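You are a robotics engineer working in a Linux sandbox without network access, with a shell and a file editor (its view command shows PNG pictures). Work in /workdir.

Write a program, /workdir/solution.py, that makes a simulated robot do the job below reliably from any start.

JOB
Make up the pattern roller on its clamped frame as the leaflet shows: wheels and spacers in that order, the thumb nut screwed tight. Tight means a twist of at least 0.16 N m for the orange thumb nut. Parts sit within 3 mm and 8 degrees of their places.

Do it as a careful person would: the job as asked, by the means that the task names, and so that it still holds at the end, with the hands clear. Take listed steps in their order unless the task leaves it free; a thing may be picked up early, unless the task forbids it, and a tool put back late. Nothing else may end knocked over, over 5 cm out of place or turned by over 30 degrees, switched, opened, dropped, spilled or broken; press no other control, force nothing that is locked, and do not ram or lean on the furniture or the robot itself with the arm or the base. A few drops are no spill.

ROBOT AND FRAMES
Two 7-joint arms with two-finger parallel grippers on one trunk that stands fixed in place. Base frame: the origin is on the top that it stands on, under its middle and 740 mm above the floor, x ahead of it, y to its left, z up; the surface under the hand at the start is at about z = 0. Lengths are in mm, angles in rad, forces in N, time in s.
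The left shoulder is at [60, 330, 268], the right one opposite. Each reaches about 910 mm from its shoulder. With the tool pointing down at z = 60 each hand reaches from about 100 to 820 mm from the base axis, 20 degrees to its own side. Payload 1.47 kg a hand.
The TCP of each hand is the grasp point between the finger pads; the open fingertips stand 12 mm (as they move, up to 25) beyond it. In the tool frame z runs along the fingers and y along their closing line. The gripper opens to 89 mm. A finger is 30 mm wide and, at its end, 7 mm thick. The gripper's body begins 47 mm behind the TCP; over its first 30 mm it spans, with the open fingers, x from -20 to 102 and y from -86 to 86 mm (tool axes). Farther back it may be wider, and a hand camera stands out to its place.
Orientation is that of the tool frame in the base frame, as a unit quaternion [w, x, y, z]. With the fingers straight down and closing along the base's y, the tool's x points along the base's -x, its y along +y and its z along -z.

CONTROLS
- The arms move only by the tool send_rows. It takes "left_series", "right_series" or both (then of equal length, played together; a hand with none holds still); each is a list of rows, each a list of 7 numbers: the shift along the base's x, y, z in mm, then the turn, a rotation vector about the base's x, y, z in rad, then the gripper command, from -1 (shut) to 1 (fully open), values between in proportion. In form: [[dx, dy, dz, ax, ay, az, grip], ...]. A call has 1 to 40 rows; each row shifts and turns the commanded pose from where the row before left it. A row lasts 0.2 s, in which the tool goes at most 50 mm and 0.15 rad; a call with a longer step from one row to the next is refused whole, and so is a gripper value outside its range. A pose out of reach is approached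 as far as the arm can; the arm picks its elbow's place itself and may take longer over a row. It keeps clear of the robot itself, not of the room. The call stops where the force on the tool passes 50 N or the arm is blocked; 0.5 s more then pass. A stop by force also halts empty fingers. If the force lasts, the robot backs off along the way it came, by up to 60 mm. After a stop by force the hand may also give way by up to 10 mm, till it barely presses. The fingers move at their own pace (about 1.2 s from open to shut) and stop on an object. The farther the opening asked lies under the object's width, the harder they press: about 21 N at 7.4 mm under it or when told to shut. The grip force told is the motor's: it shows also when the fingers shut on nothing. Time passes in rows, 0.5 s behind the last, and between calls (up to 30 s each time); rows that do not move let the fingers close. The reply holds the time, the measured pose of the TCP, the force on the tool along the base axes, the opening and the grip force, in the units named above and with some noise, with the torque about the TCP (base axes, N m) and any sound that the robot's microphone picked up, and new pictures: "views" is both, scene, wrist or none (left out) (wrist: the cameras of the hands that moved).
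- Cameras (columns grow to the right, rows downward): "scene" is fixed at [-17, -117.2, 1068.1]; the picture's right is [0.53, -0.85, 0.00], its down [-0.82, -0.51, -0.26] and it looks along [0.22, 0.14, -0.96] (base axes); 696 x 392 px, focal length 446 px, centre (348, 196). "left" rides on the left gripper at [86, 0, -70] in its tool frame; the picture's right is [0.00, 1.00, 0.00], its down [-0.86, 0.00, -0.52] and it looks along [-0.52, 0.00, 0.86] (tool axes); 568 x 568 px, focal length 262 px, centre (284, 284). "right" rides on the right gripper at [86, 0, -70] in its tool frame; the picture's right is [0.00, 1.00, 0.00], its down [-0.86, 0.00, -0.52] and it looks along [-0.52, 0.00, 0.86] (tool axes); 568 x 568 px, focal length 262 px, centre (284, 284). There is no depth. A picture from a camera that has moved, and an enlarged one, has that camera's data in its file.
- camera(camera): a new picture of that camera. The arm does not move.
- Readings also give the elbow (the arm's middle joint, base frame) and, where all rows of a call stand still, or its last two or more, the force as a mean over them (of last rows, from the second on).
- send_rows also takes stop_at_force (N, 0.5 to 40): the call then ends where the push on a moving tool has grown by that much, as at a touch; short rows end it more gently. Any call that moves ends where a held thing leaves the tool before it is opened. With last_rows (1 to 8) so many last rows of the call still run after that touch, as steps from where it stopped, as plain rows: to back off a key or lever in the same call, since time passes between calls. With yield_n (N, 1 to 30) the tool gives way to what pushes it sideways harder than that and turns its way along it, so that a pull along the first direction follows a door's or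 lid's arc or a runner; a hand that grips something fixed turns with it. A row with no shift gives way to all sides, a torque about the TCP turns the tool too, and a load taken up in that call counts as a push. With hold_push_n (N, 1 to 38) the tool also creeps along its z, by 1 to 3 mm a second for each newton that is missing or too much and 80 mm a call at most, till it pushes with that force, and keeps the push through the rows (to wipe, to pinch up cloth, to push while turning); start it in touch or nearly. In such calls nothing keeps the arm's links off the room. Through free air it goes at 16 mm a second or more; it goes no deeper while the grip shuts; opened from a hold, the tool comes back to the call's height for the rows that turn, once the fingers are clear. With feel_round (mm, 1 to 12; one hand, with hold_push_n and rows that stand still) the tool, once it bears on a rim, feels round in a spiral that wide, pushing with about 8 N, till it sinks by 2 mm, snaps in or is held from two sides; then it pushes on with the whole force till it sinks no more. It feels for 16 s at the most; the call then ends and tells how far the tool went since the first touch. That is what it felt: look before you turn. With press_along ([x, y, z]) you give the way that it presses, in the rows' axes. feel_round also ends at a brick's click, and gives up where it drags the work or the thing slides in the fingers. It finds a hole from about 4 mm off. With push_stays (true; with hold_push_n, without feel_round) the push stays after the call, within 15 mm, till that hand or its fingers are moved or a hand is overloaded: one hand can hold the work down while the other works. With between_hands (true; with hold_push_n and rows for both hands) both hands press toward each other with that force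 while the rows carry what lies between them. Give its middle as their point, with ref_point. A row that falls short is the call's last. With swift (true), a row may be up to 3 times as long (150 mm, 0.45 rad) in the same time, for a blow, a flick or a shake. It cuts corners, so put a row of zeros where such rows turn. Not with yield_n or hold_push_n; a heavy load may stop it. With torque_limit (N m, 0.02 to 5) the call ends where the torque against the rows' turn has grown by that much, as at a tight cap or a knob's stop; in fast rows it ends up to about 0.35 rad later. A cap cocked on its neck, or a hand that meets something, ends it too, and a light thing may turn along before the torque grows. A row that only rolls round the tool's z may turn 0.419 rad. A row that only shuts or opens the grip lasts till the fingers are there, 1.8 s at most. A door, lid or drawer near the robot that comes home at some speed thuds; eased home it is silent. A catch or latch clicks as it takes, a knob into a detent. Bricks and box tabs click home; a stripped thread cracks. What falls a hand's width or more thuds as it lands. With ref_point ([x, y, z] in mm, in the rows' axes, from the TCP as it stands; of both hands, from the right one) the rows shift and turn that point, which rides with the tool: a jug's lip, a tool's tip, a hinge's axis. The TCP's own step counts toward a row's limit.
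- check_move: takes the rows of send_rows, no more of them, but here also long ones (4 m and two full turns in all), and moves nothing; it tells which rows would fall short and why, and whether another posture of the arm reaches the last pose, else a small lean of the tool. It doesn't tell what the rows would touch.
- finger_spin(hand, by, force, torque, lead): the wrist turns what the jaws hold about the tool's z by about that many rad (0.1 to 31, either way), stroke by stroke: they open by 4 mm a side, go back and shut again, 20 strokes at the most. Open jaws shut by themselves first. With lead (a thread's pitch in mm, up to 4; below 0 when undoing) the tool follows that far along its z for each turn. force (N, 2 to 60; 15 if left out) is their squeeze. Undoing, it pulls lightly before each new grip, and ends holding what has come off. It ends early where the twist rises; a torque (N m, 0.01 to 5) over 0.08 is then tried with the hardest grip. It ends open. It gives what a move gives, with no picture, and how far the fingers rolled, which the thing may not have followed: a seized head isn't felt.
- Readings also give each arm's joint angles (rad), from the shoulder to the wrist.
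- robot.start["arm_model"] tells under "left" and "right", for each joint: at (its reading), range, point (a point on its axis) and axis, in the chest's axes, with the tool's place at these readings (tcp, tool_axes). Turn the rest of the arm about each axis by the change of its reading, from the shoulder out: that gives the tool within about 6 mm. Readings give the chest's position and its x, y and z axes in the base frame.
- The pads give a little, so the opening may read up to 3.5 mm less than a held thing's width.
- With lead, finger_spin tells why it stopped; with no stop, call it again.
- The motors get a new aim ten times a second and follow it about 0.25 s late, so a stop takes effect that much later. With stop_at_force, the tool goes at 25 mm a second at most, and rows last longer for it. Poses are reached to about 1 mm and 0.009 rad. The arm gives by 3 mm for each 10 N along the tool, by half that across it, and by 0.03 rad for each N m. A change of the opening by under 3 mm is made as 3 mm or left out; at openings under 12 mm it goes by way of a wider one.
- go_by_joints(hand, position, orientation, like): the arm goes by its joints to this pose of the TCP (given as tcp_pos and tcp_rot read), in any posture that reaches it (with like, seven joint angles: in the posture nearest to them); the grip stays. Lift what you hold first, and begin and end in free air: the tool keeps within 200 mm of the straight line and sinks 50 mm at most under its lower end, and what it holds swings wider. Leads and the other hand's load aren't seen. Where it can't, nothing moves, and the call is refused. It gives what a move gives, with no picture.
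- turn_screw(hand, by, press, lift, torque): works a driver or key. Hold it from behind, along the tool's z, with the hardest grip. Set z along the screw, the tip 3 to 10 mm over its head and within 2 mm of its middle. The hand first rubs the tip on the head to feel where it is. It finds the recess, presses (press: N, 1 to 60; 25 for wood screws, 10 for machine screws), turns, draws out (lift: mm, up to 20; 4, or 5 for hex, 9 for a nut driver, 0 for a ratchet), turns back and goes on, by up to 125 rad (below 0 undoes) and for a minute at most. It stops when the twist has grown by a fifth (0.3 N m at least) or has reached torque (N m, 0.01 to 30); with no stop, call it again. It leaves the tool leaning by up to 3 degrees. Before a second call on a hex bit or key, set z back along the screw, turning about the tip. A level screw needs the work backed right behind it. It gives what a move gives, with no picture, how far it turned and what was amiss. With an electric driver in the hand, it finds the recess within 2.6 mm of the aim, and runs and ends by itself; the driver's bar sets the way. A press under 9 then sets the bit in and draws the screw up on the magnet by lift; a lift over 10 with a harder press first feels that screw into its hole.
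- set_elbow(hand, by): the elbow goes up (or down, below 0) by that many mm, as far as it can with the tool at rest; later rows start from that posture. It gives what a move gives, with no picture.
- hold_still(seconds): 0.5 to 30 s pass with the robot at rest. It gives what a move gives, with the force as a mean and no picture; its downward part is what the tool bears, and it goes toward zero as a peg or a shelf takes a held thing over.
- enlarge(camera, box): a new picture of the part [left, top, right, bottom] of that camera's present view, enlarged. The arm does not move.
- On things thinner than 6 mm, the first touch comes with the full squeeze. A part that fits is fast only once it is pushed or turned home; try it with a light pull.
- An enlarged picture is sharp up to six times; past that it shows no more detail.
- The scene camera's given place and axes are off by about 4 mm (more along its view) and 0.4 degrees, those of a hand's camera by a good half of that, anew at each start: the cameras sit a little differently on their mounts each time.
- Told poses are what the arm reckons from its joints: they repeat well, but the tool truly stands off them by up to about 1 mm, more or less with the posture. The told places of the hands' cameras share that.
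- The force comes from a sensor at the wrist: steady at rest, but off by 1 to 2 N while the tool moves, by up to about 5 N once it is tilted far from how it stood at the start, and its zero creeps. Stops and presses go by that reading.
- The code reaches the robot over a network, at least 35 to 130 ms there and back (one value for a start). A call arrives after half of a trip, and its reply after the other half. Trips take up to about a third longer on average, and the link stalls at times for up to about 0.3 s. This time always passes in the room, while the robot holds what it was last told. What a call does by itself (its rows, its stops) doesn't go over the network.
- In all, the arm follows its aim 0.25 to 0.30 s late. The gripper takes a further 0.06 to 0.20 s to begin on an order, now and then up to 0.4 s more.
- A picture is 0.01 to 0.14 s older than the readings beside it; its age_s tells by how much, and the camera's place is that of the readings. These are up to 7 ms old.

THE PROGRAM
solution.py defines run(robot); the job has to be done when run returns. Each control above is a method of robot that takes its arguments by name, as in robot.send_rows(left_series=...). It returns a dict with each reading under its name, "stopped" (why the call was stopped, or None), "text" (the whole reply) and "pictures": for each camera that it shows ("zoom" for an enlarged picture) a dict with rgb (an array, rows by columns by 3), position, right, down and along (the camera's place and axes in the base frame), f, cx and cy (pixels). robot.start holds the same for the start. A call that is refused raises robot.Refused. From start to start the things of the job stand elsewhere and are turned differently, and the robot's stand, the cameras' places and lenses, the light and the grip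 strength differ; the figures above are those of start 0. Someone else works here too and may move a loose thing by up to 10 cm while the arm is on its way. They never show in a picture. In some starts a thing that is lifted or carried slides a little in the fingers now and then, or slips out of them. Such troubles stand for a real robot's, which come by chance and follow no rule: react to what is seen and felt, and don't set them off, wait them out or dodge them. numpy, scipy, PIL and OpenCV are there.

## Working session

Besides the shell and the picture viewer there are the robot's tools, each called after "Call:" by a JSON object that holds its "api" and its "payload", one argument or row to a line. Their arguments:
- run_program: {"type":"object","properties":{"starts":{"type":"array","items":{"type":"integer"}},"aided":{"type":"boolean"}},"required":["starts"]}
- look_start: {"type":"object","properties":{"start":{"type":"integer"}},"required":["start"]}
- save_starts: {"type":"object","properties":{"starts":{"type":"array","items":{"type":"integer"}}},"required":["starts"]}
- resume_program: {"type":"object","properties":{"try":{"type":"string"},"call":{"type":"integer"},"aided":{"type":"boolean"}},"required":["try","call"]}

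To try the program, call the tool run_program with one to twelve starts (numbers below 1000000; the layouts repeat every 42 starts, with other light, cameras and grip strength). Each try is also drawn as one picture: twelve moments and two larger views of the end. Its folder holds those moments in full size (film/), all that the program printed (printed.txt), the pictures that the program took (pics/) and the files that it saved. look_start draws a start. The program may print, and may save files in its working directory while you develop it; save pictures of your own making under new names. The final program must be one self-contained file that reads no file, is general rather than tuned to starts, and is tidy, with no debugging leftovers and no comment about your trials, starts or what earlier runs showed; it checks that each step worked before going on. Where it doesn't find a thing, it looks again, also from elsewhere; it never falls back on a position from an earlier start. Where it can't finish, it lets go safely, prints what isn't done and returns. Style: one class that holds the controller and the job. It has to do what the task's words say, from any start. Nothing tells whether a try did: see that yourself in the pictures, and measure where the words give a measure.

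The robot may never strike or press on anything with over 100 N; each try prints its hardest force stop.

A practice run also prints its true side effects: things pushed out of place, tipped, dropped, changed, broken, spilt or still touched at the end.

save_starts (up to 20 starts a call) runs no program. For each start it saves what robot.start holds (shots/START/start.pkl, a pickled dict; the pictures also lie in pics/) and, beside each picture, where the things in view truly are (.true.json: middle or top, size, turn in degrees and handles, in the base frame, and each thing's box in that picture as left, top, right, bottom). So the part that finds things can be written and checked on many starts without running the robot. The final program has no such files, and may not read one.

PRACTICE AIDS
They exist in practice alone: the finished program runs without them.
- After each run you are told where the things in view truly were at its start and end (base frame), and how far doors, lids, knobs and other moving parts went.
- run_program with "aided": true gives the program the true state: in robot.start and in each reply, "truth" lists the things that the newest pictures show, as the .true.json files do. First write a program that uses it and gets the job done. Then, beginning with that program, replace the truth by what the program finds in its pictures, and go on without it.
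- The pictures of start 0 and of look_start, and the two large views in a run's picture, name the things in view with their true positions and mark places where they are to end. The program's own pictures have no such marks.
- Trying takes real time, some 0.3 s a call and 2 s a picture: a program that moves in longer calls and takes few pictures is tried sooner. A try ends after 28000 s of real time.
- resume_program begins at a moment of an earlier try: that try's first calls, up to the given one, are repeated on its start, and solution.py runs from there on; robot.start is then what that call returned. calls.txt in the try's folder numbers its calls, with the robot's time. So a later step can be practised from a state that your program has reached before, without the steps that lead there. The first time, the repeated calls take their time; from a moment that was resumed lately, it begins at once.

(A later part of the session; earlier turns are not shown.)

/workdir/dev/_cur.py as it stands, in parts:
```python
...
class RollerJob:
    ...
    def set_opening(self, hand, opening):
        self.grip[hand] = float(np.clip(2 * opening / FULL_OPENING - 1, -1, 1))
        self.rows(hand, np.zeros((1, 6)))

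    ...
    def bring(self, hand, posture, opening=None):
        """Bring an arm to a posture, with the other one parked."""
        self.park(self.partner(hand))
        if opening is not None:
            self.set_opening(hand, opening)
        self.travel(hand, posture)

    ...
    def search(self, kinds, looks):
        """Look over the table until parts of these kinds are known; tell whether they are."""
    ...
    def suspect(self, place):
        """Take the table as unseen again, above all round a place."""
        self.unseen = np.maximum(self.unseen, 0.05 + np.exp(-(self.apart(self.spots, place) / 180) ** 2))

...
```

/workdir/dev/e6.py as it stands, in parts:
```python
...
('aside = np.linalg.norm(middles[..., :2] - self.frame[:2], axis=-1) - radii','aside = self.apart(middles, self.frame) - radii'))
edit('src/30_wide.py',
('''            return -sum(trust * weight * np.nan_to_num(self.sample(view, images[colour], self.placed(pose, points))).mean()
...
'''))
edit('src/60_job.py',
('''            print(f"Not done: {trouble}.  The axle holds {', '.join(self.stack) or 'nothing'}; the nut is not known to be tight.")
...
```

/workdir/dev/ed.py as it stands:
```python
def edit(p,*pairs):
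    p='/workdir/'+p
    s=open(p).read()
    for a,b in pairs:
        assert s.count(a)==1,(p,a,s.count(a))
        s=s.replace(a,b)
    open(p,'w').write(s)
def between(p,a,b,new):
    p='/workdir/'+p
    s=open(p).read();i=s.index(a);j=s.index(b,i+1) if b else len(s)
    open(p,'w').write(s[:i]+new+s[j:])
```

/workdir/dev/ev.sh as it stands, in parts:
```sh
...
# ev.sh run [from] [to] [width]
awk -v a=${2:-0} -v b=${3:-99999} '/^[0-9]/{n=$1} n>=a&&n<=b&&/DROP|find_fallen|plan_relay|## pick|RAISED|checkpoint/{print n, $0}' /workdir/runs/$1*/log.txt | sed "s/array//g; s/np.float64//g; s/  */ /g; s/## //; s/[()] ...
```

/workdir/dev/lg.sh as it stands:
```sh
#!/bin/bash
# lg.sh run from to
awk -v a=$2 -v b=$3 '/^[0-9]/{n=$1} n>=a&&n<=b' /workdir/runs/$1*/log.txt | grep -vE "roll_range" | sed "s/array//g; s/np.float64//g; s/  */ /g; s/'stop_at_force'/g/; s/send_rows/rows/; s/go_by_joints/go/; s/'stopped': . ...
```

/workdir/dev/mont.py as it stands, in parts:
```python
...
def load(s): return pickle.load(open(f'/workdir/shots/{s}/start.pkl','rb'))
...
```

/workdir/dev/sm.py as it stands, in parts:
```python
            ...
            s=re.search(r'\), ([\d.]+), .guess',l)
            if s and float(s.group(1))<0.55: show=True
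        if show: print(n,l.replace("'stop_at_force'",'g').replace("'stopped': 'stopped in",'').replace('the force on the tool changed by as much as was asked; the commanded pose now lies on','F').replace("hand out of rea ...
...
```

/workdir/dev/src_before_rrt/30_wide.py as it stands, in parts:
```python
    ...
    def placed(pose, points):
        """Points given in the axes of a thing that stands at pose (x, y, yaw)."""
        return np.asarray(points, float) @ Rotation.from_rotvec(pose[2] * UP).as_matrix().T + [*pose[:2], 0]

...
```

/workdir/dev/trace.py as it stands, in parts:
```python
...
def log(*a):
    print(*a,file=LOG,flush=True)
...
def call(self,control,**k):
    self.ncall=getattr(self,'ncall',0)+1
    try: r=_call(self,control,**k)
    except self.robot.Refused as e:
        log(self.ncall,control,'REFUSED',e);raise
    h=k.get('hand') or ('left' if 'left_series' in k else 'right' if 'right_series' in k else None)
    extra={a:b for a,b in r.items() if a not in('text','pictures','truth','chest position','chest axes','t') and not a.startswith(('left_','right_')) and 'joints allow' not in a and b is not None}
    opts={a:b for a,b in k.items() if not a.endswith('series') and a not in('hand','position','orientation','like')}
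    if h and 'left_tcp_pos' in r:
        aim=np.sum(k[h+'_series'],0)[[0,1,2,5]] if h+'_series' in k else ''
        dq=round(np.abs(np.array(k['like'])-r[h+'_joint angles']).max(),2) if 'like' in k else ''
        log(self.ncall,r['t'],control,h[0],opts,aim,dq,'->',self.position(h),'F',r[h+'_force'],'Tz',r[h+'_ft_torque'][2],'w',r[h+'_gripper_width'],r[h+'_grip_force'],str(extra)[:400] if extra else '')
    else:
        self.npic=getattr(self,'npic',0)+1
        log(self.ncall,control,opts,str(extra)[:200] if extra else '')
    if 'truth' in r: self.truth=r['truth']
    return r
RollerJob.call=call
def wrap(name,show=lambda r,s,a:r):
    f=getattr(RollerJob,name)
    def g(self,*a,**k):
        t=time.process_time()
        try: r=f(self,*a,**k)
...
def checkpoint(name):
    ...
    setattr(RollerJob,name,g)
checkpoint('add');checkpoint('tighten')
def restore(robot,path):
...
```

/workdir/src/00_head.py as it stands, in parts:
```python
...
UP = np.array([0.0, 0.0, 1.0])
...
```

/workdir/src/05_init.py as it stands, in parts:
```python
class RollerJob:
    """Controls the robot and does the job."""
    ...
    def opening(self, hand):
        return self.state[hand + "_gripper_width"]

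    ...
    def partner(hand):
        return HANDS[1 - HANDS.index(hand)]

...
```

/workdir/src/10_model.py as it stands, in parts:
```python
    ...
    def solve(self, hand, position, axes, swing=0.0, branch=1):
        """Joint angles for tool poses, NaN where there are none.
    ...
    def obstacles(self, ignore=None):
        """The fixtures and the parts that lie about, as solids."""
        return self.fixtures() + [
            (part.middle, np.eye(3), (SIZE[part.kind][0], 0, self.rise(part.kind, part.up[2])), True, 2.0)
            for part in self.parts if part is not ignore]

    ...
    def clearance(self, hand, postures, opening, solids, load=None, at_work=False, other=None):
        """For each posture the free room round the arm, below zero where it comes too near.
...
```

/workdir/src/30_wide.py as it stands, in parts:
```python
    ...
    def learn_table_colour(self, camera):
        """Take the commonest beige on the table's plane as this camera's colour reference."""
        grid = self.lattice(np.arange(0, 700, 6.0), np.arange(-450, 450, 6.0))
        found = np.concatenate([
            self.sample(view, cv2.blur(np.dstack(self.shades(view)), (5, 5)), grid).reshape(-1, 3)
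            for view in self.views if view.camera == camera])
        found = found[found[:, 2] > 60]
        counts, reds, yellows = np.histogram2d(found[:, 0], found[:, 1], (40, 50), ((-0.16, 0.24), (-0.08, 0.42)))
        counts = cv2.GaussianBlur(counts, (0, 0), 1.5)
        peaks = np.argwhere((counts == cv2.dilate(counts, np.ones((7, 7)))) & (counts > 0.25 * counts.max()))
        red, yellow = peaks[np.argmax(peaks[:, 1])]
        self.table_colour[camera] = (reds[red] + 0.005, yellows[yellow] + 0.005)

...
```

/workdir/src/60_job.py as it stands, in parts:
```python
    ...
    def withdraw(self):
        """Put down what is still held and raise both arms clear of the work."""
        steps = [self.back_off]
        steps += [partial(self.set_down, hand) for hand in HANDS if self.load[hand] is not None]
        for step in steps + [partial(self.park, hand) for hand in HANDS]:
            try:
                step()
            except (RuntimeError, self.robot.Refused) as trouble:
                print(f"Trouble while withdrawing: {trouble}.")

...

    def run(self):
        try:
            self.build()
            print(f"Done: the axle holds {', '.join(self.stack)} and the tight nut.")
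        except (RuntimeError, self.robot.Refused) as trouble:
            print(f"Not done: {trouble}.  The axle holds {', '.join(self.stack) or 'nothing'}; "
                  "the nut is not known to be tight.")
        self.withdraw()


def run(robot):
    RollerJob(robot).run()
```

```bash
cd /workdir; sed -i 's/float(s.group(1))<0.55/float(s.group(1))<0.46/' dev/sm.py; python3 dev/sm.py 028 | sed "s/{'stopped': 'stopped (.*the held thing left.*/LEFT TOOL/; s/'guess'.*\[(\[/T/" | cut -c1-170
```

```text
===== 028_start210
91 91 139.3 send_rows l {'hold_push_n': 7, 'feel_round': 5, 'press_along': [0, 0, -1]} [0. 0. 0. 0.] -> [214.3 30.8 115.5] F [-1.4, 19.0, 17.5] Tz 0.01 w 24.0 27.4 {'the 
92 92 140.2 send_rows l {g: 8.0} [0. 0. 0. 0.] -> [214.4 31. 115.5] F [-0.2, 1.3, 1.4] Tz 0.0 w 24.0 27.9 {'stopped': "stopped in row 1 (left hand): F the row's line, as 
calls 313 failed routes 1
===== 028_start211
calls 276 failed routes 1
===== 028_start212
calls 279 failed routes 0
===== 028_start213
37 37 51.7 send_rows r {g: 15.0} [ 0.44 0.31 65.21 -0. ] -> [349.2 292. 90.7] F [0.5, -0.3, 0.2] Tz 0.0 w 28.8 1.2 { row 14 (right hand): the held thing left the tool; th
37 ## pick RAISED RuntimeError('the green part slipped out of the fingers')
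43 ## find_part ['green'] (([343.44, 267.14, 10. ]), ([0., 0., 1.]), 0.21, T344.0, 284.0, 26.0], 90)]) 0.3s
43 ## pick [] False 3.7s
48 ## find_part ['green'] (([343.14, 273.05, 10. ]), ([0., 0., 1.]), 0.19, T344.0, 284.0, 26.0], 90)]) 0.3s
93 ## find_part ['spacer'] (([342.53, -61.79, 6. ]), ([0., 0., 1.]), 0.25, T207.0, 60.0, 6.0], 0), ([274.0, 79.0, 6.0], 0), ([368.0, -261.0, 6.0], 0)]) 0.3s
93 ## pick [] False 7.7s
103 ## pick [] False 0.1s
295 295 496.6 send_rows r {'hold_push_n': 7, 'feel_round': 5, 'press_along': [0, 0, -1]} [0. 0. 0. 0.] -> [265.2 -70.4 184.9] F [0.5, 8.0, 4.6] Tz 0.04 w 30.1 21.9 {'the 
296 296 498.9 send_rows r {'torque_limit': 0.12, 'ref_point': [0.45614888878856164, -0.28130659814543435, -29.406514508944184]} [ 0. 0. -0.2 -1. ] -> [265.2 -70.6 184.7] 
calls 321 failed routes 1
===== 028_start214
275 275 428.1 send_rows r {'hold_push_n': 7, 'feel_round': 5, 'press_along': [0, 0, -1]} [0. 0. 0. 0.] -> [163.5 -22. 184.4] F [-0.2, -1.0, 11.6] Tz 0.01 w 30.4 28.2 {'th
276 276 430.4 send_rows r {'torque_limit': 0.12, 'ref_point': [1.1992372651298524, 1.1820816465193715, -29.50142338248949]} [ 0. 0. -0.2 -1. ] -> [163.1 -20.2 184.3] F [-
calls 298 failed routes 0
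===== 028_start215
calls 301 failed routes 1
===== 028_start216
159 ## pick [] False 0.4s
167 ## pick [] False 0.4s
213 213 350.0 go_by_joints l {} 0.19 -> [468.3 192.1 208.1] F [-0.4, -4.1, -0.8] Tz 0.05 w 24.9 1.9 LEFT TOOL
213 ## slip_on RAISED RuntimeError('the blue part slipped out of the fingers')
218 ## find_part ['blue'] (([217.06, -70.51, 97. ]), ([0., 0., 1.]), 0.14, T523.0, 152.0, 10.0], 0)]) 0.3s
220 ## find_part ['blue'] (([216.72, -70.02, 97. ]), ([0., 0., 1.]), 0.18, T523.0, 152.0, 10.0], 0)]) 0.3s
223 ## find_part ['blue'] (([215.37, -70.88, 97. ]), ([0., 0., 1.]), 0.12, T523.0, 152.0, 10.0], 0)]) 0.3s
223 ## height_on_axle ['left', 'blue'] None 1.0s
285 285 465.1 send_rows r {g: 15.0} [-0.78 0.04 65.02 -0. ] -> [308.9 174.3 66.2] F [0.4, 0.1, 0.4] Tz 0.0 w 0.0 11.6 { row 9 (right hand): the held thing left the tool; 
285 ## pick RAISED RuntimeError('the spacer part slipped out of the fingers')
calls 391 failed routes 2
===== 028_start217
147 ## find_part ['red'] (([315.7 , 223.56, 72.98]), ([0., 0., 1.]), 0.43, T315.0, 223.0, 73.0], 0)]) 0.3s
226 ## pick [] False 0.3s
calls 333 failed routes 0
===== 028_start218
calls 294 failed routes 1
===== 028_start219
87 ## find_part ['spacer'] (([503.01, 32.78, 6. ]), ([0., 0., 1.]), 0.28, T888.0, 154.0, 6.0], 0), ([583.0, -6.0, 6.0], 0), ([353.0, 8.0, 6.0], 0)]) 0.3s
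87 ## pick [] False 8.7s
105 105 185.7 send_rows l {'hold_push_n': 7, 'feel_round': 5, 'press_along': [0, 0, -1]} [0. 0. 0. 0.] -> [526.7 86. 115.2] F [-1.8, 1.3, 7.3] Tz 0.03 w 24.1 21.8 {'the l
196 ## pick [] False 0.1s
246 ## pick [] False 0.5s
249 ## pick [] False 0.1s
calls 336 failed routes 0
===== 028_start220
138 ## find_part ['spacer'] (([ 60.85, -25.34, 6. ]), ([0., 0., 1.]), 0.19, T357.0, 158.0, 6.0], 0), ([274.0, 178.0, 6.0], 0), ([215.0, -170.0, 57.0], 180)]) 0.3s
138 ## pick [] False 8.0s
282 282 465.8 send_rows r {'hold_push_n': 7, 'feel_round': 5, 'press_along': [0, 0, -1]} [0. 0. 0. 0.] -> [ 214.8 -169.8 184.8] F [10.5, -5.1, 0.6] Tz 0.02 w 30.4 23.3 {'
283 283 468.1 send_rows r {'torque_limit': 0.12, 'ref_point': [0.10628188445053866, -0.13494633029463898, -28.61642260978263]} [ 0. 0. -0.2 -1. ] -> [ 214.8 -170. 184.4] 
calls 315 failed routes 0
===== 028_start221
calls 273 failed routes 0
```

```bash
cd /workdir; dev/lg.sh 028_start210 85 95 420 | sed 's/  */ /g' | cut -c1-330; dev/lg.sh 028_start219 100 107 420 | sed 's/  */ /g'| cut -c1-330; dev/lg.sh 028_start220 277 288 420 | sed 's/  */ /g'| cut -c1-330
```

```text
85 109.5 go l {} 0.02 -> [216.3 29.9 227.4] F [0.1, -0.2, 0.1] Tz 0.0 w 24.0 27.7 
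86 enlarge {'camera': 'left', 'box': [223, 285, 340, 402]} {'4.85 times; it has an f, cx and cy of its own': ''}
## find_part ['spacer'] (([216.96, 30.53, 206.32]), ([ 0.02, -0.02, 1. ]), 0.83, 'guess', ([216.44, 29.55, 206.3 ]), [([336.0, 284.0, 6.0], 0), ([216.0, 30.0, 206.0], 0), ([197.0, -356.0, 6.0], 0)]) 0.4s
## inspect_load ['left'] (True, namespace(kind='spacer', middle=([ 0. , 0. , 21.09]), tilt=(0.015335439032871474))) 0.4s
87 111.3 rows l {g: 8.0} [ -0.2 1.4 -16.31 0. ] -> [216.3 30.4 210.1] F [0.3, -0.2, 0.0] Tz 0.0 w 24.0 28.4 
88 112.5 rows l {g: 8.0} [ -0.2 0.9 -10.01 -0. ] -> [216.4 31.7 200.9] F [0.1, -0.2, 0.0] Tz 0.0 w 24.0 27.6 
89 113.5 rows l {g: 8.0} [-0.3 -0.4 -7.81 -0. ] -> [215.5 31. 193.2] F [0.3, -0.3, 0.2] Tz 0.0 w 24.0 28.2 
90 114.8 rows l {g: 9.0} [ 0.6 0.3 -14.11 -0. ] -> [216.3 31. 187.4] F [-0.1, -0.3, 0.6] Tz 0.0 w 24.0 27.6 { row 3 (left hand): the force on the tool changed by as much as was asked; the commanded pose now lies on the row's line, as far along as the tool got", 'stopped in row 3 (left hand)': "the force on the tool changed by as
91 139.3 rows l {'hold_push_n': 7, 'feel_round': 5, 'press_along': [0, 0, -1]} [0. 0. 0. 0.] -> [214.3 30.8 115.5] F [-1.4, 19.0, 17.5] Tz 0.01 w 24.0 27.4 {'the left tool went since the first touch': [-1.5, 0.1, 0.0]}
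## slip_on ['left'] True 0.5s
92 140.2 rows l {g: 8.0} [0. 0. 0. 0.] -> [214.4 31. 115.5] F [-0.2, 1.3, 1.4] Tz 0.0 w 24.0 27.9 { row 1 (left hand): the force on the tool changed by as much as was asked; the commanded pose now lies on the row's line, as far along as the tool got", 'stopped in row 1 (left hand)': "the force on the tool changed by as much as w
93 141.4 rows l {} [0. 0. 0. 0.] -> [214.4 30.9 115.5] F [0.2, -0.3, 0.2] Tz 0.0 w 43.6 0.1 
94 146.5 rows l {g: 15.0} [ 0. 0. 111.5 0. ] -> [214.8 30.3 226. ] F [0.3, -0.2, -0.2] Tz 0.0 w 43.6 0.0 
## route ['left'] 1 0.0s
95 147.4 go l {} 0.02 -> [216.6 29.5 227.5] F [0.2, -0.3, 0.0] Tz 0.0 w 43.6 0.0 
## route ['left'] 1 0.0s
100 enlarge {'camera': 'left', 'box': [218, 277, 338, 397]} {'4.73 times; it has an f, cx and cy of its own': ''}
## find_part ['spacer'] (([529.32, 85.97, 204.69]), ([ 0.02, -0. , 1. ]), 0.81, 'guess', ([528.97, 85.46, 205.2 ]), [([888.0, 154.0, 6.0], 0), ([529.0, 86.0, 205.0], 1), ([353.0, 8.0, 6.0], 0)]) 0.3s
## inspect_load ['left'] (True, namespace(kind='spacer', middle=([ 0.13, -0. , 21.75]), tilt=(0.008534652527177517))) 0.3s
101 157.4 rows l {g: 8.0} [ 1.28 -0.94 -14.95 0. ] -> [529.5 84.7 212.3] F [0.0, 0.1, 0.5] Tz 0.0 w 24.1 22.1 
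102 158.6 rows l {g: 8.0} [ 0.68 -0.04 -11.55 0. ] -> [530.1 84.2 200.6] F [0.1, 0.0, 0.4] Tz 0.0 w 24.1 22.2 
103 159.7 rows l {g: 8.0} [ 0.08 0.46 -6.85 -0.01] -> [530.5 85. 194.1] F [0.0, 0.1, 0.5] Tz 0.0 w 24.1 22.4 
104 161.1 rows l {g: 9.0} [ -0.32 -0.34 -14.35 0. ] -> [530.5 84.6 187.5] F [0.0, 0.1, 0.3] Tz 0.0 w 24.1 22.0 { row 3 (left hand): the force on the tool changed by as much as was asked; the commanded pose now lies on the row's line, as far along as the tool got", 'stopped in row 3 (left hand)': "the force on the tool changed by
105 185.7 rows l {'hold_push_n': 7, 'feel_round': 5, 'press_along': [0, 0, -1]} [0. 0. 0. 0.] -> [526.7 86. 115.2] F [-1.8, 1.3, 7.3] Tz 0.03 w 24.1 21.8 {'the left tool went since the first touch': [-2.8, 1.6, -0.1]}
## slip_on ['left'] True 0.4s
106 186.5 rows l {g: 8.0} [0. 0. 0. 0.] -> [526.8 85.9 115.2] F [0.2, 0.1, 7.5] Tz -0.02 w 24.1 21.8 
107 188.6 rows l {} [0. 0. 0. 0.] -> [526.7 86.1 115.2] F [0.0, -0.1, 0.8] Tz -0.01 w 43.5 0.1 
277 enlarge {'camera': 'right', 'box': [215, 273, 351, 409]} {'4.18 times; it has an f, cx and cy of its own': ''}
## find_part ['nut'] (([ 213.48, -168.63, 206.37]), ([-0.01, 0.01, 1. ]), 0.73, 'guess', ([ 214.59, -169.04, 205.8 ]), [([214.0, -169.0, 206.0], 0)]) 0.3s
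## inspect_load ['right'] (True, namespace(kind='nut', middle=([ 0.11, -0. , 20.62]), tilt=(0.004826757086488029))) 0.4s
278 444.8 rows r {g: 8.0} [ 0.35 -1.49 -14.08 0. ] -> [ 214.3 -170.6 213.2] F [-0.1, 0.1, -0.3] Tz 0.01 w 30.4 23.1 {'head pan, tilt': [-0.644, 1.183]}
279 446.1 rows r {g: 8.0} [ 0.35 0.41 -11.58 0. ] -> [ 214.8 -170.3 201.2] F [0.0, -0.4, -0.3] Tz 0.01 w 30.4 22.7 {'head pan, tilt': [-0.644, 1.183]}
280 447.1 rows r {g: 8.0} [-0.15 0.11 -6.58 0. ] -> [ 214.8 -170.1 195.1] F [0.2, 0.0, -0.4] Tz 0.02 w 30.4 22.7 {'head pan, tilt': [-0.644, 1.183]}
281 448.5 rows r {g: 4.0} [ -0.15 -0.09 -14.48 0. ] -> [ 215.1 -170. 185.3] F [-0.1, -0.5, 0.4] Tz 0.01 w 30.4 22.4 { row 3 (right hand): the force on the tool changed by as much as was asked; the commanded pose now lies on the row's line, as far along as the tool got", 'head pan, tilt': [-0.644, 1.183], 'stopped in row 3 (right
282 465.8 rows r {'hold_push_n': 7, 'feel_round': 5, 'press_along': [0, 0, -1]} [0. 0. 0. 0.] -> [ 214.8 -169.8 184.8] F [10.5, -5.1, 0.6] Tz 0.02 w 30.4 23.3 {'the right tool went since the first touch': [-0.3, 0.1, -0.6], 'head pan, tilt': [-0.644, 1.183]}
## slip_on ['right'] True 0.4s
283 468.1 rows r {'torque_limit': 0.12, 'ref_point': [0.10628188445053866, -0.13494633029463898, -28.61642260978263]} [ 0. 0. -0.2 -1. ] -> [ 214.8 -170. 184.4] F [10.9, -5.3, 0.4] Tz 0.05 w 30.4 22.4 {'head pan, tilt': [-0.644, 1.183]}
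284 469.7 rows r {} [0. 0. 0. 0.] -> [ 214.8 -170.1 184.4] F [0.1, -0.4, -0.2] Tz 0.02 w 46.4 0.1 {'head pan, tilt': [-0.644, 1.183]}
285 472.2 rows r {g: 15.0} [ 0. 0. 42.6 0. ] -> [ 212. -168.8 226.2] F [0.1, -0.1, -0.3] Tz 0.01 w 46.4 0.1 {'head pan, tilt': [-0.644, 1.183]}
## route ['right'] 1 0.0s
286 474.0 go r {} 0.02 -> [ 214.3 -168.7 227.1] F [-0.1, -0.1, -0.2] Tz 0.0 w 46.4 0.1 {'head pan, tilt': [-0.644, 1.183]}
## route ['right'] 1 0.0s
287 474.8 go r {} 0.01 -> [ 214.3 -168.8 227. ] F [-0.1, -0.2, -0.1] Tz 0.01 w 46.4 0.1 {'head pan, tilt': [-0.644, 1.183]}
288 enlarge {'camera': 'right', 'box': [234, 243, 330, 339]} {'5.92 times; it has an f, cx and cy of its own': ''}
## find_part ['nut'] (([ 214.2 , -170.02, 164.34]), ([0., 0., 1.]), 0.73, 'guess', ([ 214.5 , -170.04, 163. ]), [([215.0, -170.0, 164.0], 0)]) 0.4s
## height_on_axle ['right', 'nut'] 156.33801359554536 0.4s
== checkpoint 288 tighten ()
## spinning_room ['left'] 8.0 0.0s
## spinning_room ['right'] 7.5687717468088715 0.0s
## route ['right'] 1 0.0s
```

```bash
cd /workdir/runs; for d in 02[3-8]*; do n=$(grep -o "'head pan, tilt': \[[^]]*\]" $d/log.txt | sort | uniq -c | tr '\n' ' ' | cut -c1-200); [ -n "$n" ] && echo $d $n; done; grep -n -m3 "head pan" 028_start220/log.txt | cut -c1-250; python3 - <<'E'
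import glob,json
for f in sorted(glob.glob('/workdir/runs/028_start220/pics/*scene.json')): 
    d=json.load(open(f));print(f[-16:],d['position'],d['along'])
E
```

```text
028_start220 257 'head pan, tilt': [-0.644, 1.183]
4:1 2.7 go_by_joints l {}  0.05 -> [422.3 225.7 538. ] F [-0.8, 0.4, 0.8] Tz 0.0 w 88.9 0.0 {'head pan, tilt': [-0.644, 1.183]}
5:2 5.0 go_by_joints l {}  0.01 -> [307. 435. 631.] F [-0.4, -0.1, 0.4] Tz 0.0 w 88.9 0.0 {'head pan, tilt': [-0.644, 1.183]}
7:3 7.3 go_by_joints r {}  0.01 -> [ 398.5 -332.4  550. ] F [0.0, -0.5, 0.0] Tz 0.0 w 88.9 0.0 {'head pan, tilt': [-0.644, 1.183]}
s/000_scene.json [-113.9, -34.6, 782.0] [0.3024, -0.2268, -0.9258]
s/006_scene.json [-113.9, -34.6, 782.0] [0.3024, -0.2268, -0.9258]
s/098_scene.json [-113.9, -34.6, 782.0] [0.3024, -0.2268, -0.9258]
```

```bash
cd /workdir; python3 - <<'E'
import glob,json,numpy as np
R=[]
for f in sorted(glob.glob('runs/02[3-8]*/pics/000_scene.json')+glob.glob('shots/*/pics/000_scene.json')): 
    d=json.load(open(f));R.append((d['position'],d['f'] if 'f' in d else 0,f.split('/')[1]))
R.sort(key=lambda r:r[0][2])
for r in R[:8]+R[-3:]: print(r)
print(len(R))
E
```

```text
([817.7, 1059.6, 363.7], 494.4, '43')
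([-626.8, 192.4, 365.5], 495.9, '027_start102')
([141.6, 851.2, 367.8], 489.9, '028_start213')
([1194.0, 646.1, 370.0], 472.9, '026_start30')
([1194.0, 646.1, 370.0], 472.9, '30')
([63.1, 838.9, 374.5], 498.0, '45')
([880.1, 1012.0, 389.4], 485.9, '028_start211')
([791.6, 1068.8, 393.7], 483.3, '85')
([-285.5, 51.5, 1405.0], 538.5, '10')
([-173.7, 193.3, 1424.3], 495.4, '023_start6')
([-173.7, 193.3, 1424.3], 495.4, '6')
108
```

View /workdir/runs/028_start220/film.png

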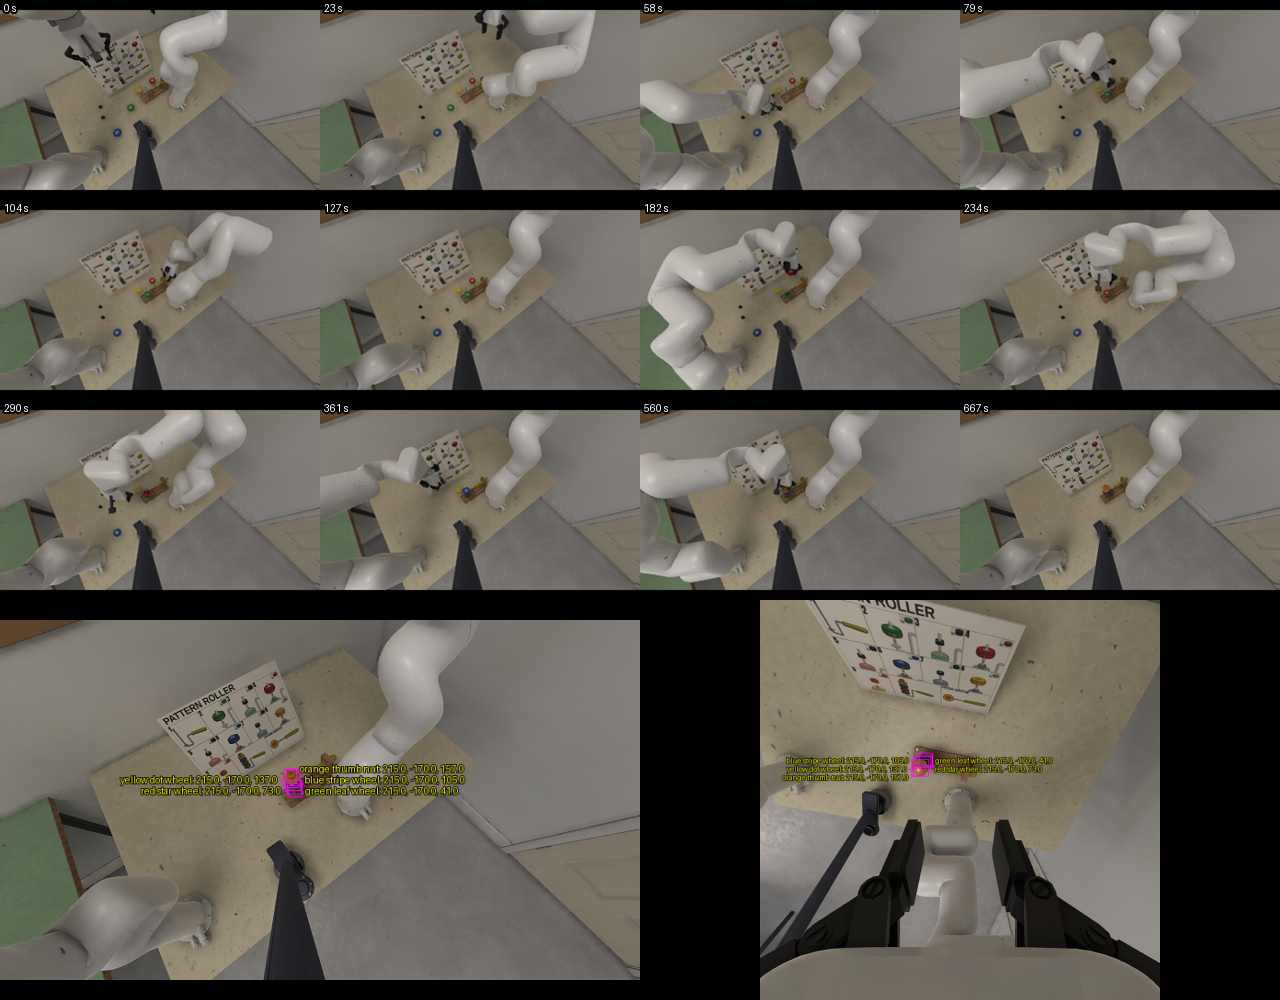

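```bash
cd /workdir/dev; cat > e7.py <<'E'
from ed import *
edit('src/30_wide.py',('(counts > 0.25 * counts.max())','(counts >= 0.25 * counts.max())'))
edit('src/60_job.py',('''        except (RuntimeError, self.robot.Refused) as trouble:
            print(f"Not done''','''        except Exception as trouble:
            print(f"Not done'''),
('''    def run(self):
        try:''','''    def run(self):
        """Do the job; whatever goes wrong, end with empty hands that are clear of the work."""
        try:'''))
edit('dev/trace.py',("    if 'truth' in r: self.truth=r['truth']\n","""    if 'truth' in r:
        self.truth=r['truth'];seen=self.__dict__.setdefault('seen',{})
        for t in self.truth:
            if 'spacer' in t['name']: continue
            c=np.array(t['centre']);old=seen.get(t['name'],c);seen[t['name']]=c
            if np.linalg.norm(c-old)>4 and abs(c[2]-old[2])<2: log('## MOVED',t['name'],old,c)
"""),("checkpoint('add')","""_build=RollerJob.build
def build(self):
    try: _build(self)
    except Exception:
        import traceback;log(traceback.format_exc());raise
RollerJob.build=build
checkpoint('add')"""))
E
python3 e7.py; cat > near.py <<'E'
# practice only: let go of level parts close to the axle to exercise the recovery
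DROP=Record(left={},rng=None)
def _slip_on(self,hand,_orig=RollerJob.slip_on):
    if DROP.rng is None: DROP.rng=np.random.default_rng(int(abs(self.frame[0]*1000+self.frame[1]*77))%100000)
    key=len(self.stack);r=DROP.rng
    if DROP.left.setdefault(key,r.uniform()<0.4)>0:
        DROP.left[key]=0;kind=self.load[hand].kind;st=self.stations[hand]
        for _ in range(3000):
            a=r.uniform(0,6.28);p=st.foot+r.uniform(8,70)*np.array([np.cos(a),np.sin(a),0])+r.uniform(200,230)*UP
            q=self.solve(hand,p,st.axes)
            if np.isfinite(q[0]) and self.clearance(hand,q,self.opening(hand),self.obstacles(),self.load[hand],other=self.rest[self.partner(hand)])[0]>8: break
        else: return _orig(self,hand)
        self.bring(hand,q);log('## DROP',kind,p,self.placed((0,0,-self.frame[2]),p-st.foot))
        self.load[hand]=None;self.set_opening(hand,80);self.suspect(p)
        raise RuntimeError(f'practice drop of {kind}')
    return _orig(self,hand)
RollerJob.slip_on=_slip_on
E
cd ..; python3 dev/mk.py trace near
```

```text
1690 lines
```

Call:
{"api": "run_program", "payload": {
  "starts": [222,223,224,225,226,227,228,229],
  "aided": true
}}

```text
start 222: the program ran to its end; ended at 716 s after 369 calls; force stops 0; side effects: none; picture: runs/029_start222/film.png
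truly, at the start (base frame, mm): green leaf wheel middle [90.0, -189.0, 10.0], turned 56.0 degrees; black spacer middle [168.0, -112.0, 6.0], turned 103.0 degrees; red star wheel middle [347.0, -122.0, 10.0], turned -154.0 degrees; black spacer middle [82.0, -53.0, 6.0], turned 50.0 degrees; blue stripe wheel middle [6.0, 121.0, 10.0], turned 102.0 degrees; black spacer middle [423.0, -369.0, 6.0], turned -94.0 degrees; yellow dot wheel middle [117.0, 8.0, 10.0], turned -100.0 degrees; orange thumb nut middle [303.0, -418.0, 8.0], turned -7.0 degrees; leaflet middle [467.0, 21.0, 133.0], turned -55.0 degrees
truly, at the end (base frame, mm): green leaf wheel middle [202.0, -180.0, 41.0], turned -120.0 degrees; red star wheel middle [202.0, -180.0, 73.0], turned -169.0 degrees; black spacer middle [202.0, -180.0, 89.0], turned 55.0 degrees; blue stripe wheel middle [202.0, -181.0, 105.0], turned 61.0 degrees; black spacer middle [201.0, -181.0, 121.0], turned -2.0 degrees; yellow dot wheel middle [201.0, -180.0, 137.0], turned -142.0 degrees; orange thumb nut middle [201.0, -180.0, 157.0], turned 108.0 degrees
Trouble: the green part slipped out of the fingers.
Trouble: practice drop of spacer.
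The nut took a twist of 0.30 N m.
Done: the axle holds green, spacer, red, spacer, blue, spacer, yellow and the tight nut.

start 223: the program ran to its end; ended at 917 s after 451 calls; force stops 0; side effects: none; picture: runs/029_start223/film.png
truly, at the start (base frame, mm): green leaf wheel middle [250.0, 409.0, 10.0], turned 153.0 degrees; black spacer middle [146.0, 212.0, 6.0], turned 148.0 degrees; red star wheel middle [212.0, -51.0, 10.0], turned -127.0 degrees; black spacer middle [416.0, 260.0, 6.0], turned 53.0 degrees; blue stripe wheel middle [272.0, 517.0, 10.0], turned 56.0 degrees; black spacer middle [367.0, -55.0, 6.0], turned -74.0 degrees; yellow dot wheel middle [288.0, 207.0, 10.0], turned 176.0 degrees; orange thumb nut middle [323.0, 131.0, 8.0], turned -125.0 degrees; leaflet middle [554.0, 160.0, 133.0], turned -92.0 degrees
truly, at the end (base frame, mm): green leaf wheel middle [215.0, 230.0, 41.0], turned -48.0 degrees; black spacer middle [215.0, 230.0, 57.0], turned 36.0 degrees; red star wheel middle [215.0, 230.0, 73.0], turned -101.0 degrees; black spacer middle [215.0, 230.0, 89.0], turned 94.0 degrees; blue stripe wheel middle [215.0, 230.0, 105.0], turned -150.0 degrees; black spacer middle [215.0, 230.0, 121.0], turned -34.0 degrees; yellow dot wheel middle [215.0, 230.0, 137.0], turned -161.0 degrees; orange thumb nut middle [215.0, 230.0, 157.0], turned -109.0 degrees
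Trouble: practice drop of spacer.
Trouble: practice drop of blue.
Trouble: practice drop of yellow.
The nut took a twist of 0.26 N m.
Done: the axle holds green, spacer, red, spacer, blue, spacer, yellow and the tight nut.

start 224: the program ran to its end; ended at 920 s after 438 calls; force stops 0; side effects: none; picture: runs/029_start224/film.png
truly, at the start (base frame, mm): green leaf wheel middle [816.0, 234.0, 10.0], turned -102.0 degrees; black spacer middle [745.0, 77.0, 6.0], turned 54.0 degrees; red star wheel middle [175.0, 34.0, 10.0], turned 12.0 degrees; black spacer middle [498.0, 153.0, 6.0], turned -140.0 degrees; blue stripe wheel middle [684.0, 149.0, 10.0], turned -45.0 degrees; black spacer middle [499.0, 19.0, 6.0], turned 86.0 degrees; yellow dot wheel middle [624.0, -17.0, 10.0], turned -19.0 degrees; orange thumb nut middle [339.0, 191.0, 8.0], turned 65.0 degrees; leaflet middle [631.0, -216.0, 133.0], turned 178.0 degrees
truly, at the end (base frame, mm): green leaf wheel middle [530.0, 85.0, 41.0], turned -126.0 degrees; red star wheel middle [530.0, 85.0, 73.0], turned -17.0 degrees; blue stripe wheel middle [530.0, 85.0, 105.0], turned -60.0 degrees; yellow dot wheel middle [530.0, 85.0, 137.0], turned -10.0 degrees; orange thumb nut middle [530.0, 85.0, 157.0], turned 161.0 degrees
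Trouble: practice drop of spacer.
Trouble: practice drop of spacer.
Trouble: practice drop of nut.
The nut took a twist of 0.27 N m.
Done: the axle holds green, spacer, red, spacer, blue, spacer, yellow and the tight nut.

start 225: the program ran to its end; ended at 955 s after 438 calls; force stops 0; side effects: none; picture: runs/029_start225/film.png
truly, at the start (base frame, mm): green leaf wheel middle [168.0, -191.0, 10.0], turned 62.0 degrees; black spacer middle [306.0, 116.0, 6.0], turned 25.0 degrees; red star wheel middle [375.0, -282.0, 10.0], turned 37.0 degrees; black spacer middle [369.0, -63.0, 6.0], turned -45.0 degrees; blue stripe wheel middle [180.0, -65.0, 10.0], turned 121.0 degrees; black spacer middle [362.0, -397.0, 6.0], turned -46.0 degrees; yellow dot wheel middle [334.0, -165.0, 10.0], turned -98.0 degrees; orange thumb nut middle [200.0, -285.0, 8.0], turned 18.0 degrees; leaflet middle [575.0, -58.0, 133.0], turned -88.0 degrees
truly, at the end (base frame, mm): green leaf wheel middle [265.0, -120.0, 41.0], turned -33.0 degrees; black spacer middle [265.0, -120.0, 89.0], turned 9.0 degrees; red star wheel middle [265.0, -120.0, 73.0], turned 58.0 degrees; blue stripe wheel middle [265.0, -120.0, 105.0], turned 121.0 degrees; yellow dot wheel middle [265.0, -120.0, 137.0], turned 34.0 degrees; orange thumb nut middle [265.0, -120.0, 157.0], turned -81.0 degrees
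Trouble: practice drop of green.
Trouble: practice drop of nut.
The nut took a twist of 0.29 N m.
Done: the axle holds green, spacer, red, spacer, blue, spacer, yellow and the tight nut.

start 226: the program ran to its end; ended at 677 s after 341 calls; force stops 0; side effects: none; picture: runs/029_start226/film.png
truly, at the start (base frame, mm): green leaf wheel middle [513.0, 79.0, 10.0], turned 166.0 degrees; black spacer middle [809.0, 3.0, 6.0], turned 179.0 degrees; red star wheel middle [104.0, -89.0, 10.0], turned -138.0 degrees; black spacer middle [681.0, 16.0, 6.0], turned 80.0 degrees; blue stripe wheel middle [644.0, 234.0, 10.0], turned -150.0 degrees; black spacer middle [223.0, 126.0, 6.0], turned 75.0 degrees; yellow dot wheel middle [609.0, 24.0, 10.0], turned 11.0 degrees; orange thumb nut middle [339.0, 170.0, 8.0], turned 69.0 degrees; leaflet middle [523.0, -208.0, 133.0], turned 160.0 degrees
truly, at the end (base frame, mm): green leaf wheel middle [430.0, 85.0, 41.0], turned -10.0 degrees; black spacer middle [430.0, 85.0, 121.0], turned -154.0 degrees; red star wheel middle [430.0, 85.0, 73.0], turned -92.0 degrees; blue stripe wheel middle [430.0, 85.0, 105.0], turned -173.0 degrees; yellow dot wheel middle [430.0, 85.0, 137.0], turned 24.0 degrees; orange thumb nut middle [430.0, 85.0, 157.0], turned -120.0 degrees
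Trouble: the spacer part slipped out of the fingers.
Trouble: practice drop of spacer.
Trouble: the yellow part slipped out of the fingers.
Trouble: practice drop of nut.
The nut took a twist of 0.34 N m.
Done: the axle holds green, spacer, red, spacer, blue, spacer, yellow and the tight nut.

start 227: the program ran to its end; ended at 1041 s after 542 calls; force stops 0; side effects: none; picture: runs/029_start227/film.png
truly, at the start (base frame, mm): green leaf wheel middle [102.0, 499.0, 10.0], turned -13.0 degrees; black spacer middle [199.0, 353.0, 6.0], turned -34.0 degrees; red star wheel middle [157.0, -249.0, 10.0], turned -57.0 degrees; black spacer middle [305.0, 394.0, 6.0], turned 158.0 degrees; blue stripe wheel middle [285.0, 208.0, 10.0], turned 51.0 degrees; black spacer middle [335.0, -150.0, 6.0], turned 27.0 degrees; yellow dot wheel middle [148.0, 208.0, 10.0], turned 77.0 degrees; orange thumb nut middle [105.0, 7.0, 8.0], turned 166.0 degrees; leaflet middle [561.0, 85.0, 133.0], turned -100.0 degrees
truly, at the end (base frame, mm): green leaf wheel middle [215.0, 130.0, 41.0], turned 95.0 degrees; red star wheel middle [215.0, 130.0, 73.0], turned 173.0 degrees; blue stripe wheel middle [215.0, 130.0, 105.0], turned 56.0 degrees; yellow dot wheel middle [215.0, 130.0, 137.0], turned -118.0 degrees; orange thumb nut middle [215.0, 130.0, 157.0], turned 28.0 degrees
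Trouble: the spacer part slipped out of the fingers.
Trouble: practice drop of red.
Trouble: practice drop of spacer.
Trouble: practice drop of spacer.
Trouble: practice drop of yellow.
The nut took a twist of 0.26 N m.
Done: the axle holds green, spacer, red, spacer, blue, spacer, yellow and the tight nut.

start 228: the program ran to its end; ended at 830 s after 416 calls; force stops 0; side effects: none; picture: runs/029_start228/film.png
truly, at the start (base frame, mm): green leaf wheel middle [189.0, -105.0, 10.0], turned 149.0 degrees; black spacer middle [-106.0, -106.0, 6.0], turned 14.0 degrees; red star wheel middle [394.0, -413.0, 10.0], turned 90.0 degrees; black spacer middle [284.0, -301.0, 6.0], turned 8.0 degrees; black spacer middle [551.0, -396.0, 6.0], turned 169.0 degrees; yellow dot wheel middle [184.0, 154.0, 10.0], turned 79.0 degrees; orange thumb nut middle [602.0, -272.0, 8.0], turned 177.0 degrees; leaflet middle [486.0, 19.0, 133.0], turned -40.0 degrees
truly, at the end (base frame, mm): green leaf wheel middle [272.0, -180.0, 41.0], turned 40.0 degrees; black spacer middle [272.0, -180.0, 121.0], turned -27.0 degrees; red star wheel middle [272.0, -180.0, 73.0], turned -156.0 degrees; black spacer middle [272.0, -180.0, 57.0], turned 54.0 degrees; blue stripe wheel middle [272.0, -180.0, 105.0], turned -143.0 degrees; black spacer middle [272.0, -180.0, 89.0], turned -146.0 degrees; yellow dot wheel middle [272.0, -180.0, 137.0], turned 34.0 degrees; orange thumb nut middle [272.0, -180.0, 157.0], turned -44.0 degrees
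Trouble: the green part slipped out of the fingers.
Trouble: the green part slipped out of the fingers.
Trouble: practice drop of blue.
Trouble: practice drop of nut.
The nut took a twist of 0.27 N m.
Done: the axle holds green, spacer, red, spacer, blue, spacer, yellow and the tight nut.

start 229: the program ran to its end; ended at 1027 s after 511 calls; force stops 0; side effects: none; picture: runs/029_start229/film.png
truly, at the start (base frame, mm): green leaf wheel middle [243.0, 413.0, 10.0], turned -44.0 degrees; black spacer middle [236.0, 97.0, 6.0], turned 179.0 degrees; red star wheel middle [199.0, -341.0, 10.0], turned 29.0 degrees; black spacer middle [206.0, 341.0, 6.0], turned -74.0 degrees; blue stripe wheel middle [211.0, 201.0, 10.0], turned -100.0 degrees; black spacer middle [276.0, -48.0, 6.0], turned 36.0 degrees; yellow dot wheel middle [300.0, 232.0, 10.0], turned -159.0 degrees; orange thumb nut middle [344.0, -103.0, 8.0], turned -52.0 degrees; leaflet middle [537.0, 28.0, 133.0], turned -75.0 degrees
truly, at the end (base frame, mm): green leaf wheel middle [215.0, 30.0, 41.0], turned 133.0 degrees; black spacer middle [215.0, 30.0, 57.0], turned -138.0 degrees; red star wheel middle [215.0, 30.0, 73.0], turned -157.0 degrees; blue stripe wheel middle [215.0, 30.0, 105.0], turned -171.0 degrees; black spacer middle [215.0, 30.0, 121.0], turned -26.0 degrees; yellow dot wheel middle [215.0, 30.0, 137.0], turned -91.0 degrees; orange thumb nut middle [215.0, 30.0, 157.0], turned -44.0 degrees
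Trouble: practice drop of red.
Trouble: practice drop of spacer.
Trouble: practice drop of nut.
The nut took a twist of 0.27 N m.
Done: the axle holds green, spacer, red, spacer, blue, spacer, yellow and the tight nut.
```

```bash
cd /workdir/runs; grep -H MOVED 029*/log.txt | sed 's/.log.txt:## MOVED//; s/  */ /g' | cut -c1-120; for d in 029*; do echo == $d; grep -A60 "## DROP" $d/log.txt | grep -E "DROP|find_fallen|pick \[\] False" | sed "s/array//g; s/np.float64//g; s/  */ /g; s/## //; s/[()]//g; s/'//g; s/guess.*\[\[/T[/" | cut -c1-130; done | head -70; grep -h -E " F \[" 029*/log.txt | python3 -c "
import sys,re,numpy as np
for l in sys.stdin:
    f=np.linalg.norm(eval(re.search(r' F (\[[^]]*\])',l).group(1)))
    if f>15: print(round(f),re.sub(' +',' ',l)[:200])
"
```

```text
029_start222 red star wheel [ 270. -171. 211.] [ 200. -181. 212.]
029_start223 yellow dot wheel [323. 90. 74.] [320. -40. 75.]
029_start223 yellow dot wheel [172. 16. 210.] [172. 106. 209.]
029_start225 green leaf wheel [267. 4. 197.] [ 325. -152. 196.]
029_start225 blue stripe wheel [257. -77. 212.] [ 267. -117. 212.]
029_start226 yellow dot wheel [609. 24. 10.] [602. 24. 10.]
029_start228 orange thumb nut [ 422. -194. 196.] [ 242. -202. 195.]
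029_start228 orange thumb nut [ 228. -125. 206.] [ 274. -183. 206.]
029_start229 green leaf wheel [284. -70. 212.] [214. 32. 212.]
029_start229 red star wheel [230. 73. 202.] [158. -7. 201.]
029_start229 blue stripe wheel [211. 201. 10.] [174. 237. 10.]
== 029_start222
DROP spacer [ 188.14 -148.25 205.37] [-31.24 13.71 205.37]
find_fallen [spacer] [190.91, -90.49, 6. ], [0., 0., 1.], 0.71, guess, [190.82, -90.46, 6. ], [] 3.0s
== 029_start223
DROP spacer [238.54 186.01 210.02] [ 43.4 25.33 210.02]
find_fallen [spacer] [325.29, 42.76, 6. ], [0., 0., 1.], 0.82, T[215.0, 230.0, 57.0], 0, [326.0, 43.0, 6.0], 0, [367.0, -55.0, 6.0
DROP blue [244.45 228. 215.62] [ 1.99 30.16 215.62]
find_fallen [blue] [265.4 , 172.31, 27.39], [-0.98, -0. , 0.18], 0.63, T[267.0, 228.0, 29.0], 168] 6.7s
pick [] False 11.0s
find_fallen [blue] [251.91, 169.3 , 27.86], [-0.92, 0.15, -0.37], 0.4, T[267.0, 228.0, 29.0], 168] 7.0s
pick [] False 7.6s
DROP yellow [199.48 280.22 222.67] [-49.67 -16.37 222.67]
find_fallen [yellow] [264.04, 387.31, 10. ], [0., 0., 1.], 0.76, T[265.0, 386.0, 10.0], 0] 2.9s
== 029_start224
DROP spacer [578.97 102.29 223.68] [-49.31 -14.61 223.68]
find_fallen [spacer] [497.71, 153.26, 6. ], [0., 0., 1.], 0.76, T[745.0, 77.0, 6.0], 0, [498.0, 153.0, 6.0], 0, [590.0, 6.0, 6.0],
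DROP spacer [531.36 72.93 220.03] [ -1.1 12.49 220.03]
find_fallen [spacer] [745.44, 77.33, 6. ], [0., 0., 1.], 0.74, T[745.0, 77.0, 6.0], 0, [530.0, 85.0, 57.0], 0, [535.0, -102.0, 6.0
find_fallen [spacer] [580.45, 241.02, 6. ], [0., 0., 1.], 0.77, T[580.0, 241.0, 6.0], 0, [530.0, 85.0, 57.0], 0, [535.0, -102.0, 6
DROP nut [499.51 54.76 229.67] [ 31.61 29.05 229.67]
find_fallen [nut] [540.24, -87.01, 8. ], [-0., -0., -1.], 0.71, guess, [540.23, -87.72, 8. ], [] 15.1s
pick [] False 15.5s
find_fallen [nut] [540.17, -87.26, 8. ], [-0., -0., -1.], 0.76, guess, [540.24, -87.01, 8. ], [] 13.5s
== 029_start225
DROP green [ 324.1 -152.05 210.83] [ 32.41 59.16 210.83]
find_fallen [green] [ 316.89, -147.38, 30. ], [0., 0., 1.], 0.71, T[317.0, -147.0, 30.0], 0] 7.1s
pick [] False 7.5s
find_fallen [green] [ 315.52, -147.47, 30. ], [0., 0., 1.], 0.71, T[317.0, -147.0, 30.0], 0] 7.0s
DROP nut [ 200.7 -106.79 226.5 ] [-13.01 -64.18 226.5 ]
find_fallen [nut] [ 209.48, -104.86, 10.94], [-0.19, 0.05, 0.98], 0.7, T[208.0, -105.0, 8.0], 0] 13.3s
== 029_start226
DROP spacer [465.84 89.25 215.1 ] [-36.13 -5.51 215.1 ]
find_fallen [spacer] [568.87, 59.07, 6. ], [0., 0., 1.], 0.75, T[809.0, 3.0, 6.0], 0, [681.0, 16.0, 6.0], 0, [569.0, 59.0, 6.0], 0
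DROP nut [415.82 49.67 225.48] [ 13.92 34.94 225.48]
find_fallen [nut] [393.73, 20.41, 8. ], [0., 0., 1.], 0.72, T[394.0, 21.0, 8.0], 0] 14.7s
== 029_start227
DROP red [238.22 142.97 209.31] [-12.27 24.03 209.31]
find_fallen [red] [288.05, 92.54, 10. ], [0., 0., 1.], 0.7, T[288.0, 93.0, 10.0], 0] 7.6s
DROP spacer [201.18 147.73 222.48] [-18.2 -12.84 222.48]
find_fallen [spacer] [170.87, 237.78, 13.33], [0.48, 0.69, 0.54], 0.81, T[215.0, 130.0, 57.0], 0, [170.0, 238.0, 13.0], 58, [335.0
pick [] False 7.4s
find_fallen [spacer] [170.19, 237.95, 13.2 ], [0.48, 0.64, 0.6 ], 0.7, T[215.0, 130.0, 57.0], 0, [170.0, 238.0, 13.0], 58, [335.0,
DROP spacer [246.66 154.64 215.07] [-23.87 32.35 215.07]
pick [] False 0.1s
find_fallen [spacer] [355.86, 148.19, 6. ], [0., 0., 1.], 0.76, T[215.0, 130.0, 57.0], 0, [215.0, 130.0, 89.0], 0, [356.0, 148.0, 
DROP yellow [165.57 139.29 213. ] [-10.91 -48.69 213. ]
find_fallen [yellow] [164.01, 139.76, 18.82], [-0.36, -0.04, 0.93], 0.74, T[165.0, 140.0, 18.0], 20] 6.8s
pick [] False 14.4s
find_fallen [yellow] [163.62, 139.74, 18.62], [-0.36, -0.02, 0.93], 0.73, T[165.0, 140.0, 18.0], 20] 6.9s
== 029_start228
DROP blue [ 254.4 -126.22 219.76] [-51.17 26.02 219.76]
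find_fallen [blue] [229.91, -59.54, 10. ], [0., 0., 1.], 0.67, guess, [229.81, -59.91, 10. ], [] 3.3s
pick [] False 3.8s
find_fallen [blue] [230.31, -60.14, 10. ], [0., 0., 1.], 0.69, guess, [230.03, -59.73, 10. ], [] 3.3s
DROP nut [ 242.29 -200.99 216.74] [ -6.75 -36.23 216.74]
find_fallen [nut] [ 225.4 , -239.25, 8. ], [-0., -0., -1.], 0.71, T[225.0, -238.0, 8.0], 180] 5.7s
pick [] False 6.4s
find_fallen [nut] [ 225.72, -239.21, 8. ], [-0., -0., -1.], 0.77, T[225.0, -238.0, 8.0], 180] 5.9s
== 029_start229
DROP red [157.54 -5.55 217.47] [ 36.84 -56.89 217.47]
find_fallen [red] [154.65, 4.47, 16.1 ], [-0.24, 0.03, 0.97], 0.76, T[154.0, 4.0, 16.0], 15] 6.6s
pick [] False 7.0s
find_fallen [red] [152.61, 5.25, 15.58], [-0.22, 0.02, 0.97], 0.74, T[154.0, 4.0, 16.0], 15] 7.6s
DROP spacer [249.53 -0.29 224.31] [ 29.76 36.42 224.31]
find_fallen [spacer] [249.12, -1.58, 9.66], [-0.32, 0.07, 0.94], 0.59, T[246.0, -1.0, 18.0], 0, [401.0, 341.0, 6.0], 0] 6.6s
pick [] False 7.0s
find_fallen [spacer] [246.33, -0.66, 18. ], [0., 0., 1.], 0.68, T[215.0, 30.0, 57.0], 0, [246.0, -1.0, 18.0], 0, [401.0, 341.0, 6.
pick [] False 7.9s
DROP nut [151.54 42.8 202.16] [-11.33 -64.15 202.16]
find_fallen [nut] [150.3, 57.7, 8. ], [0., 0., 1.], 0.78, T[150.0, 58.0, 8.0], 0] 14.1s
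```

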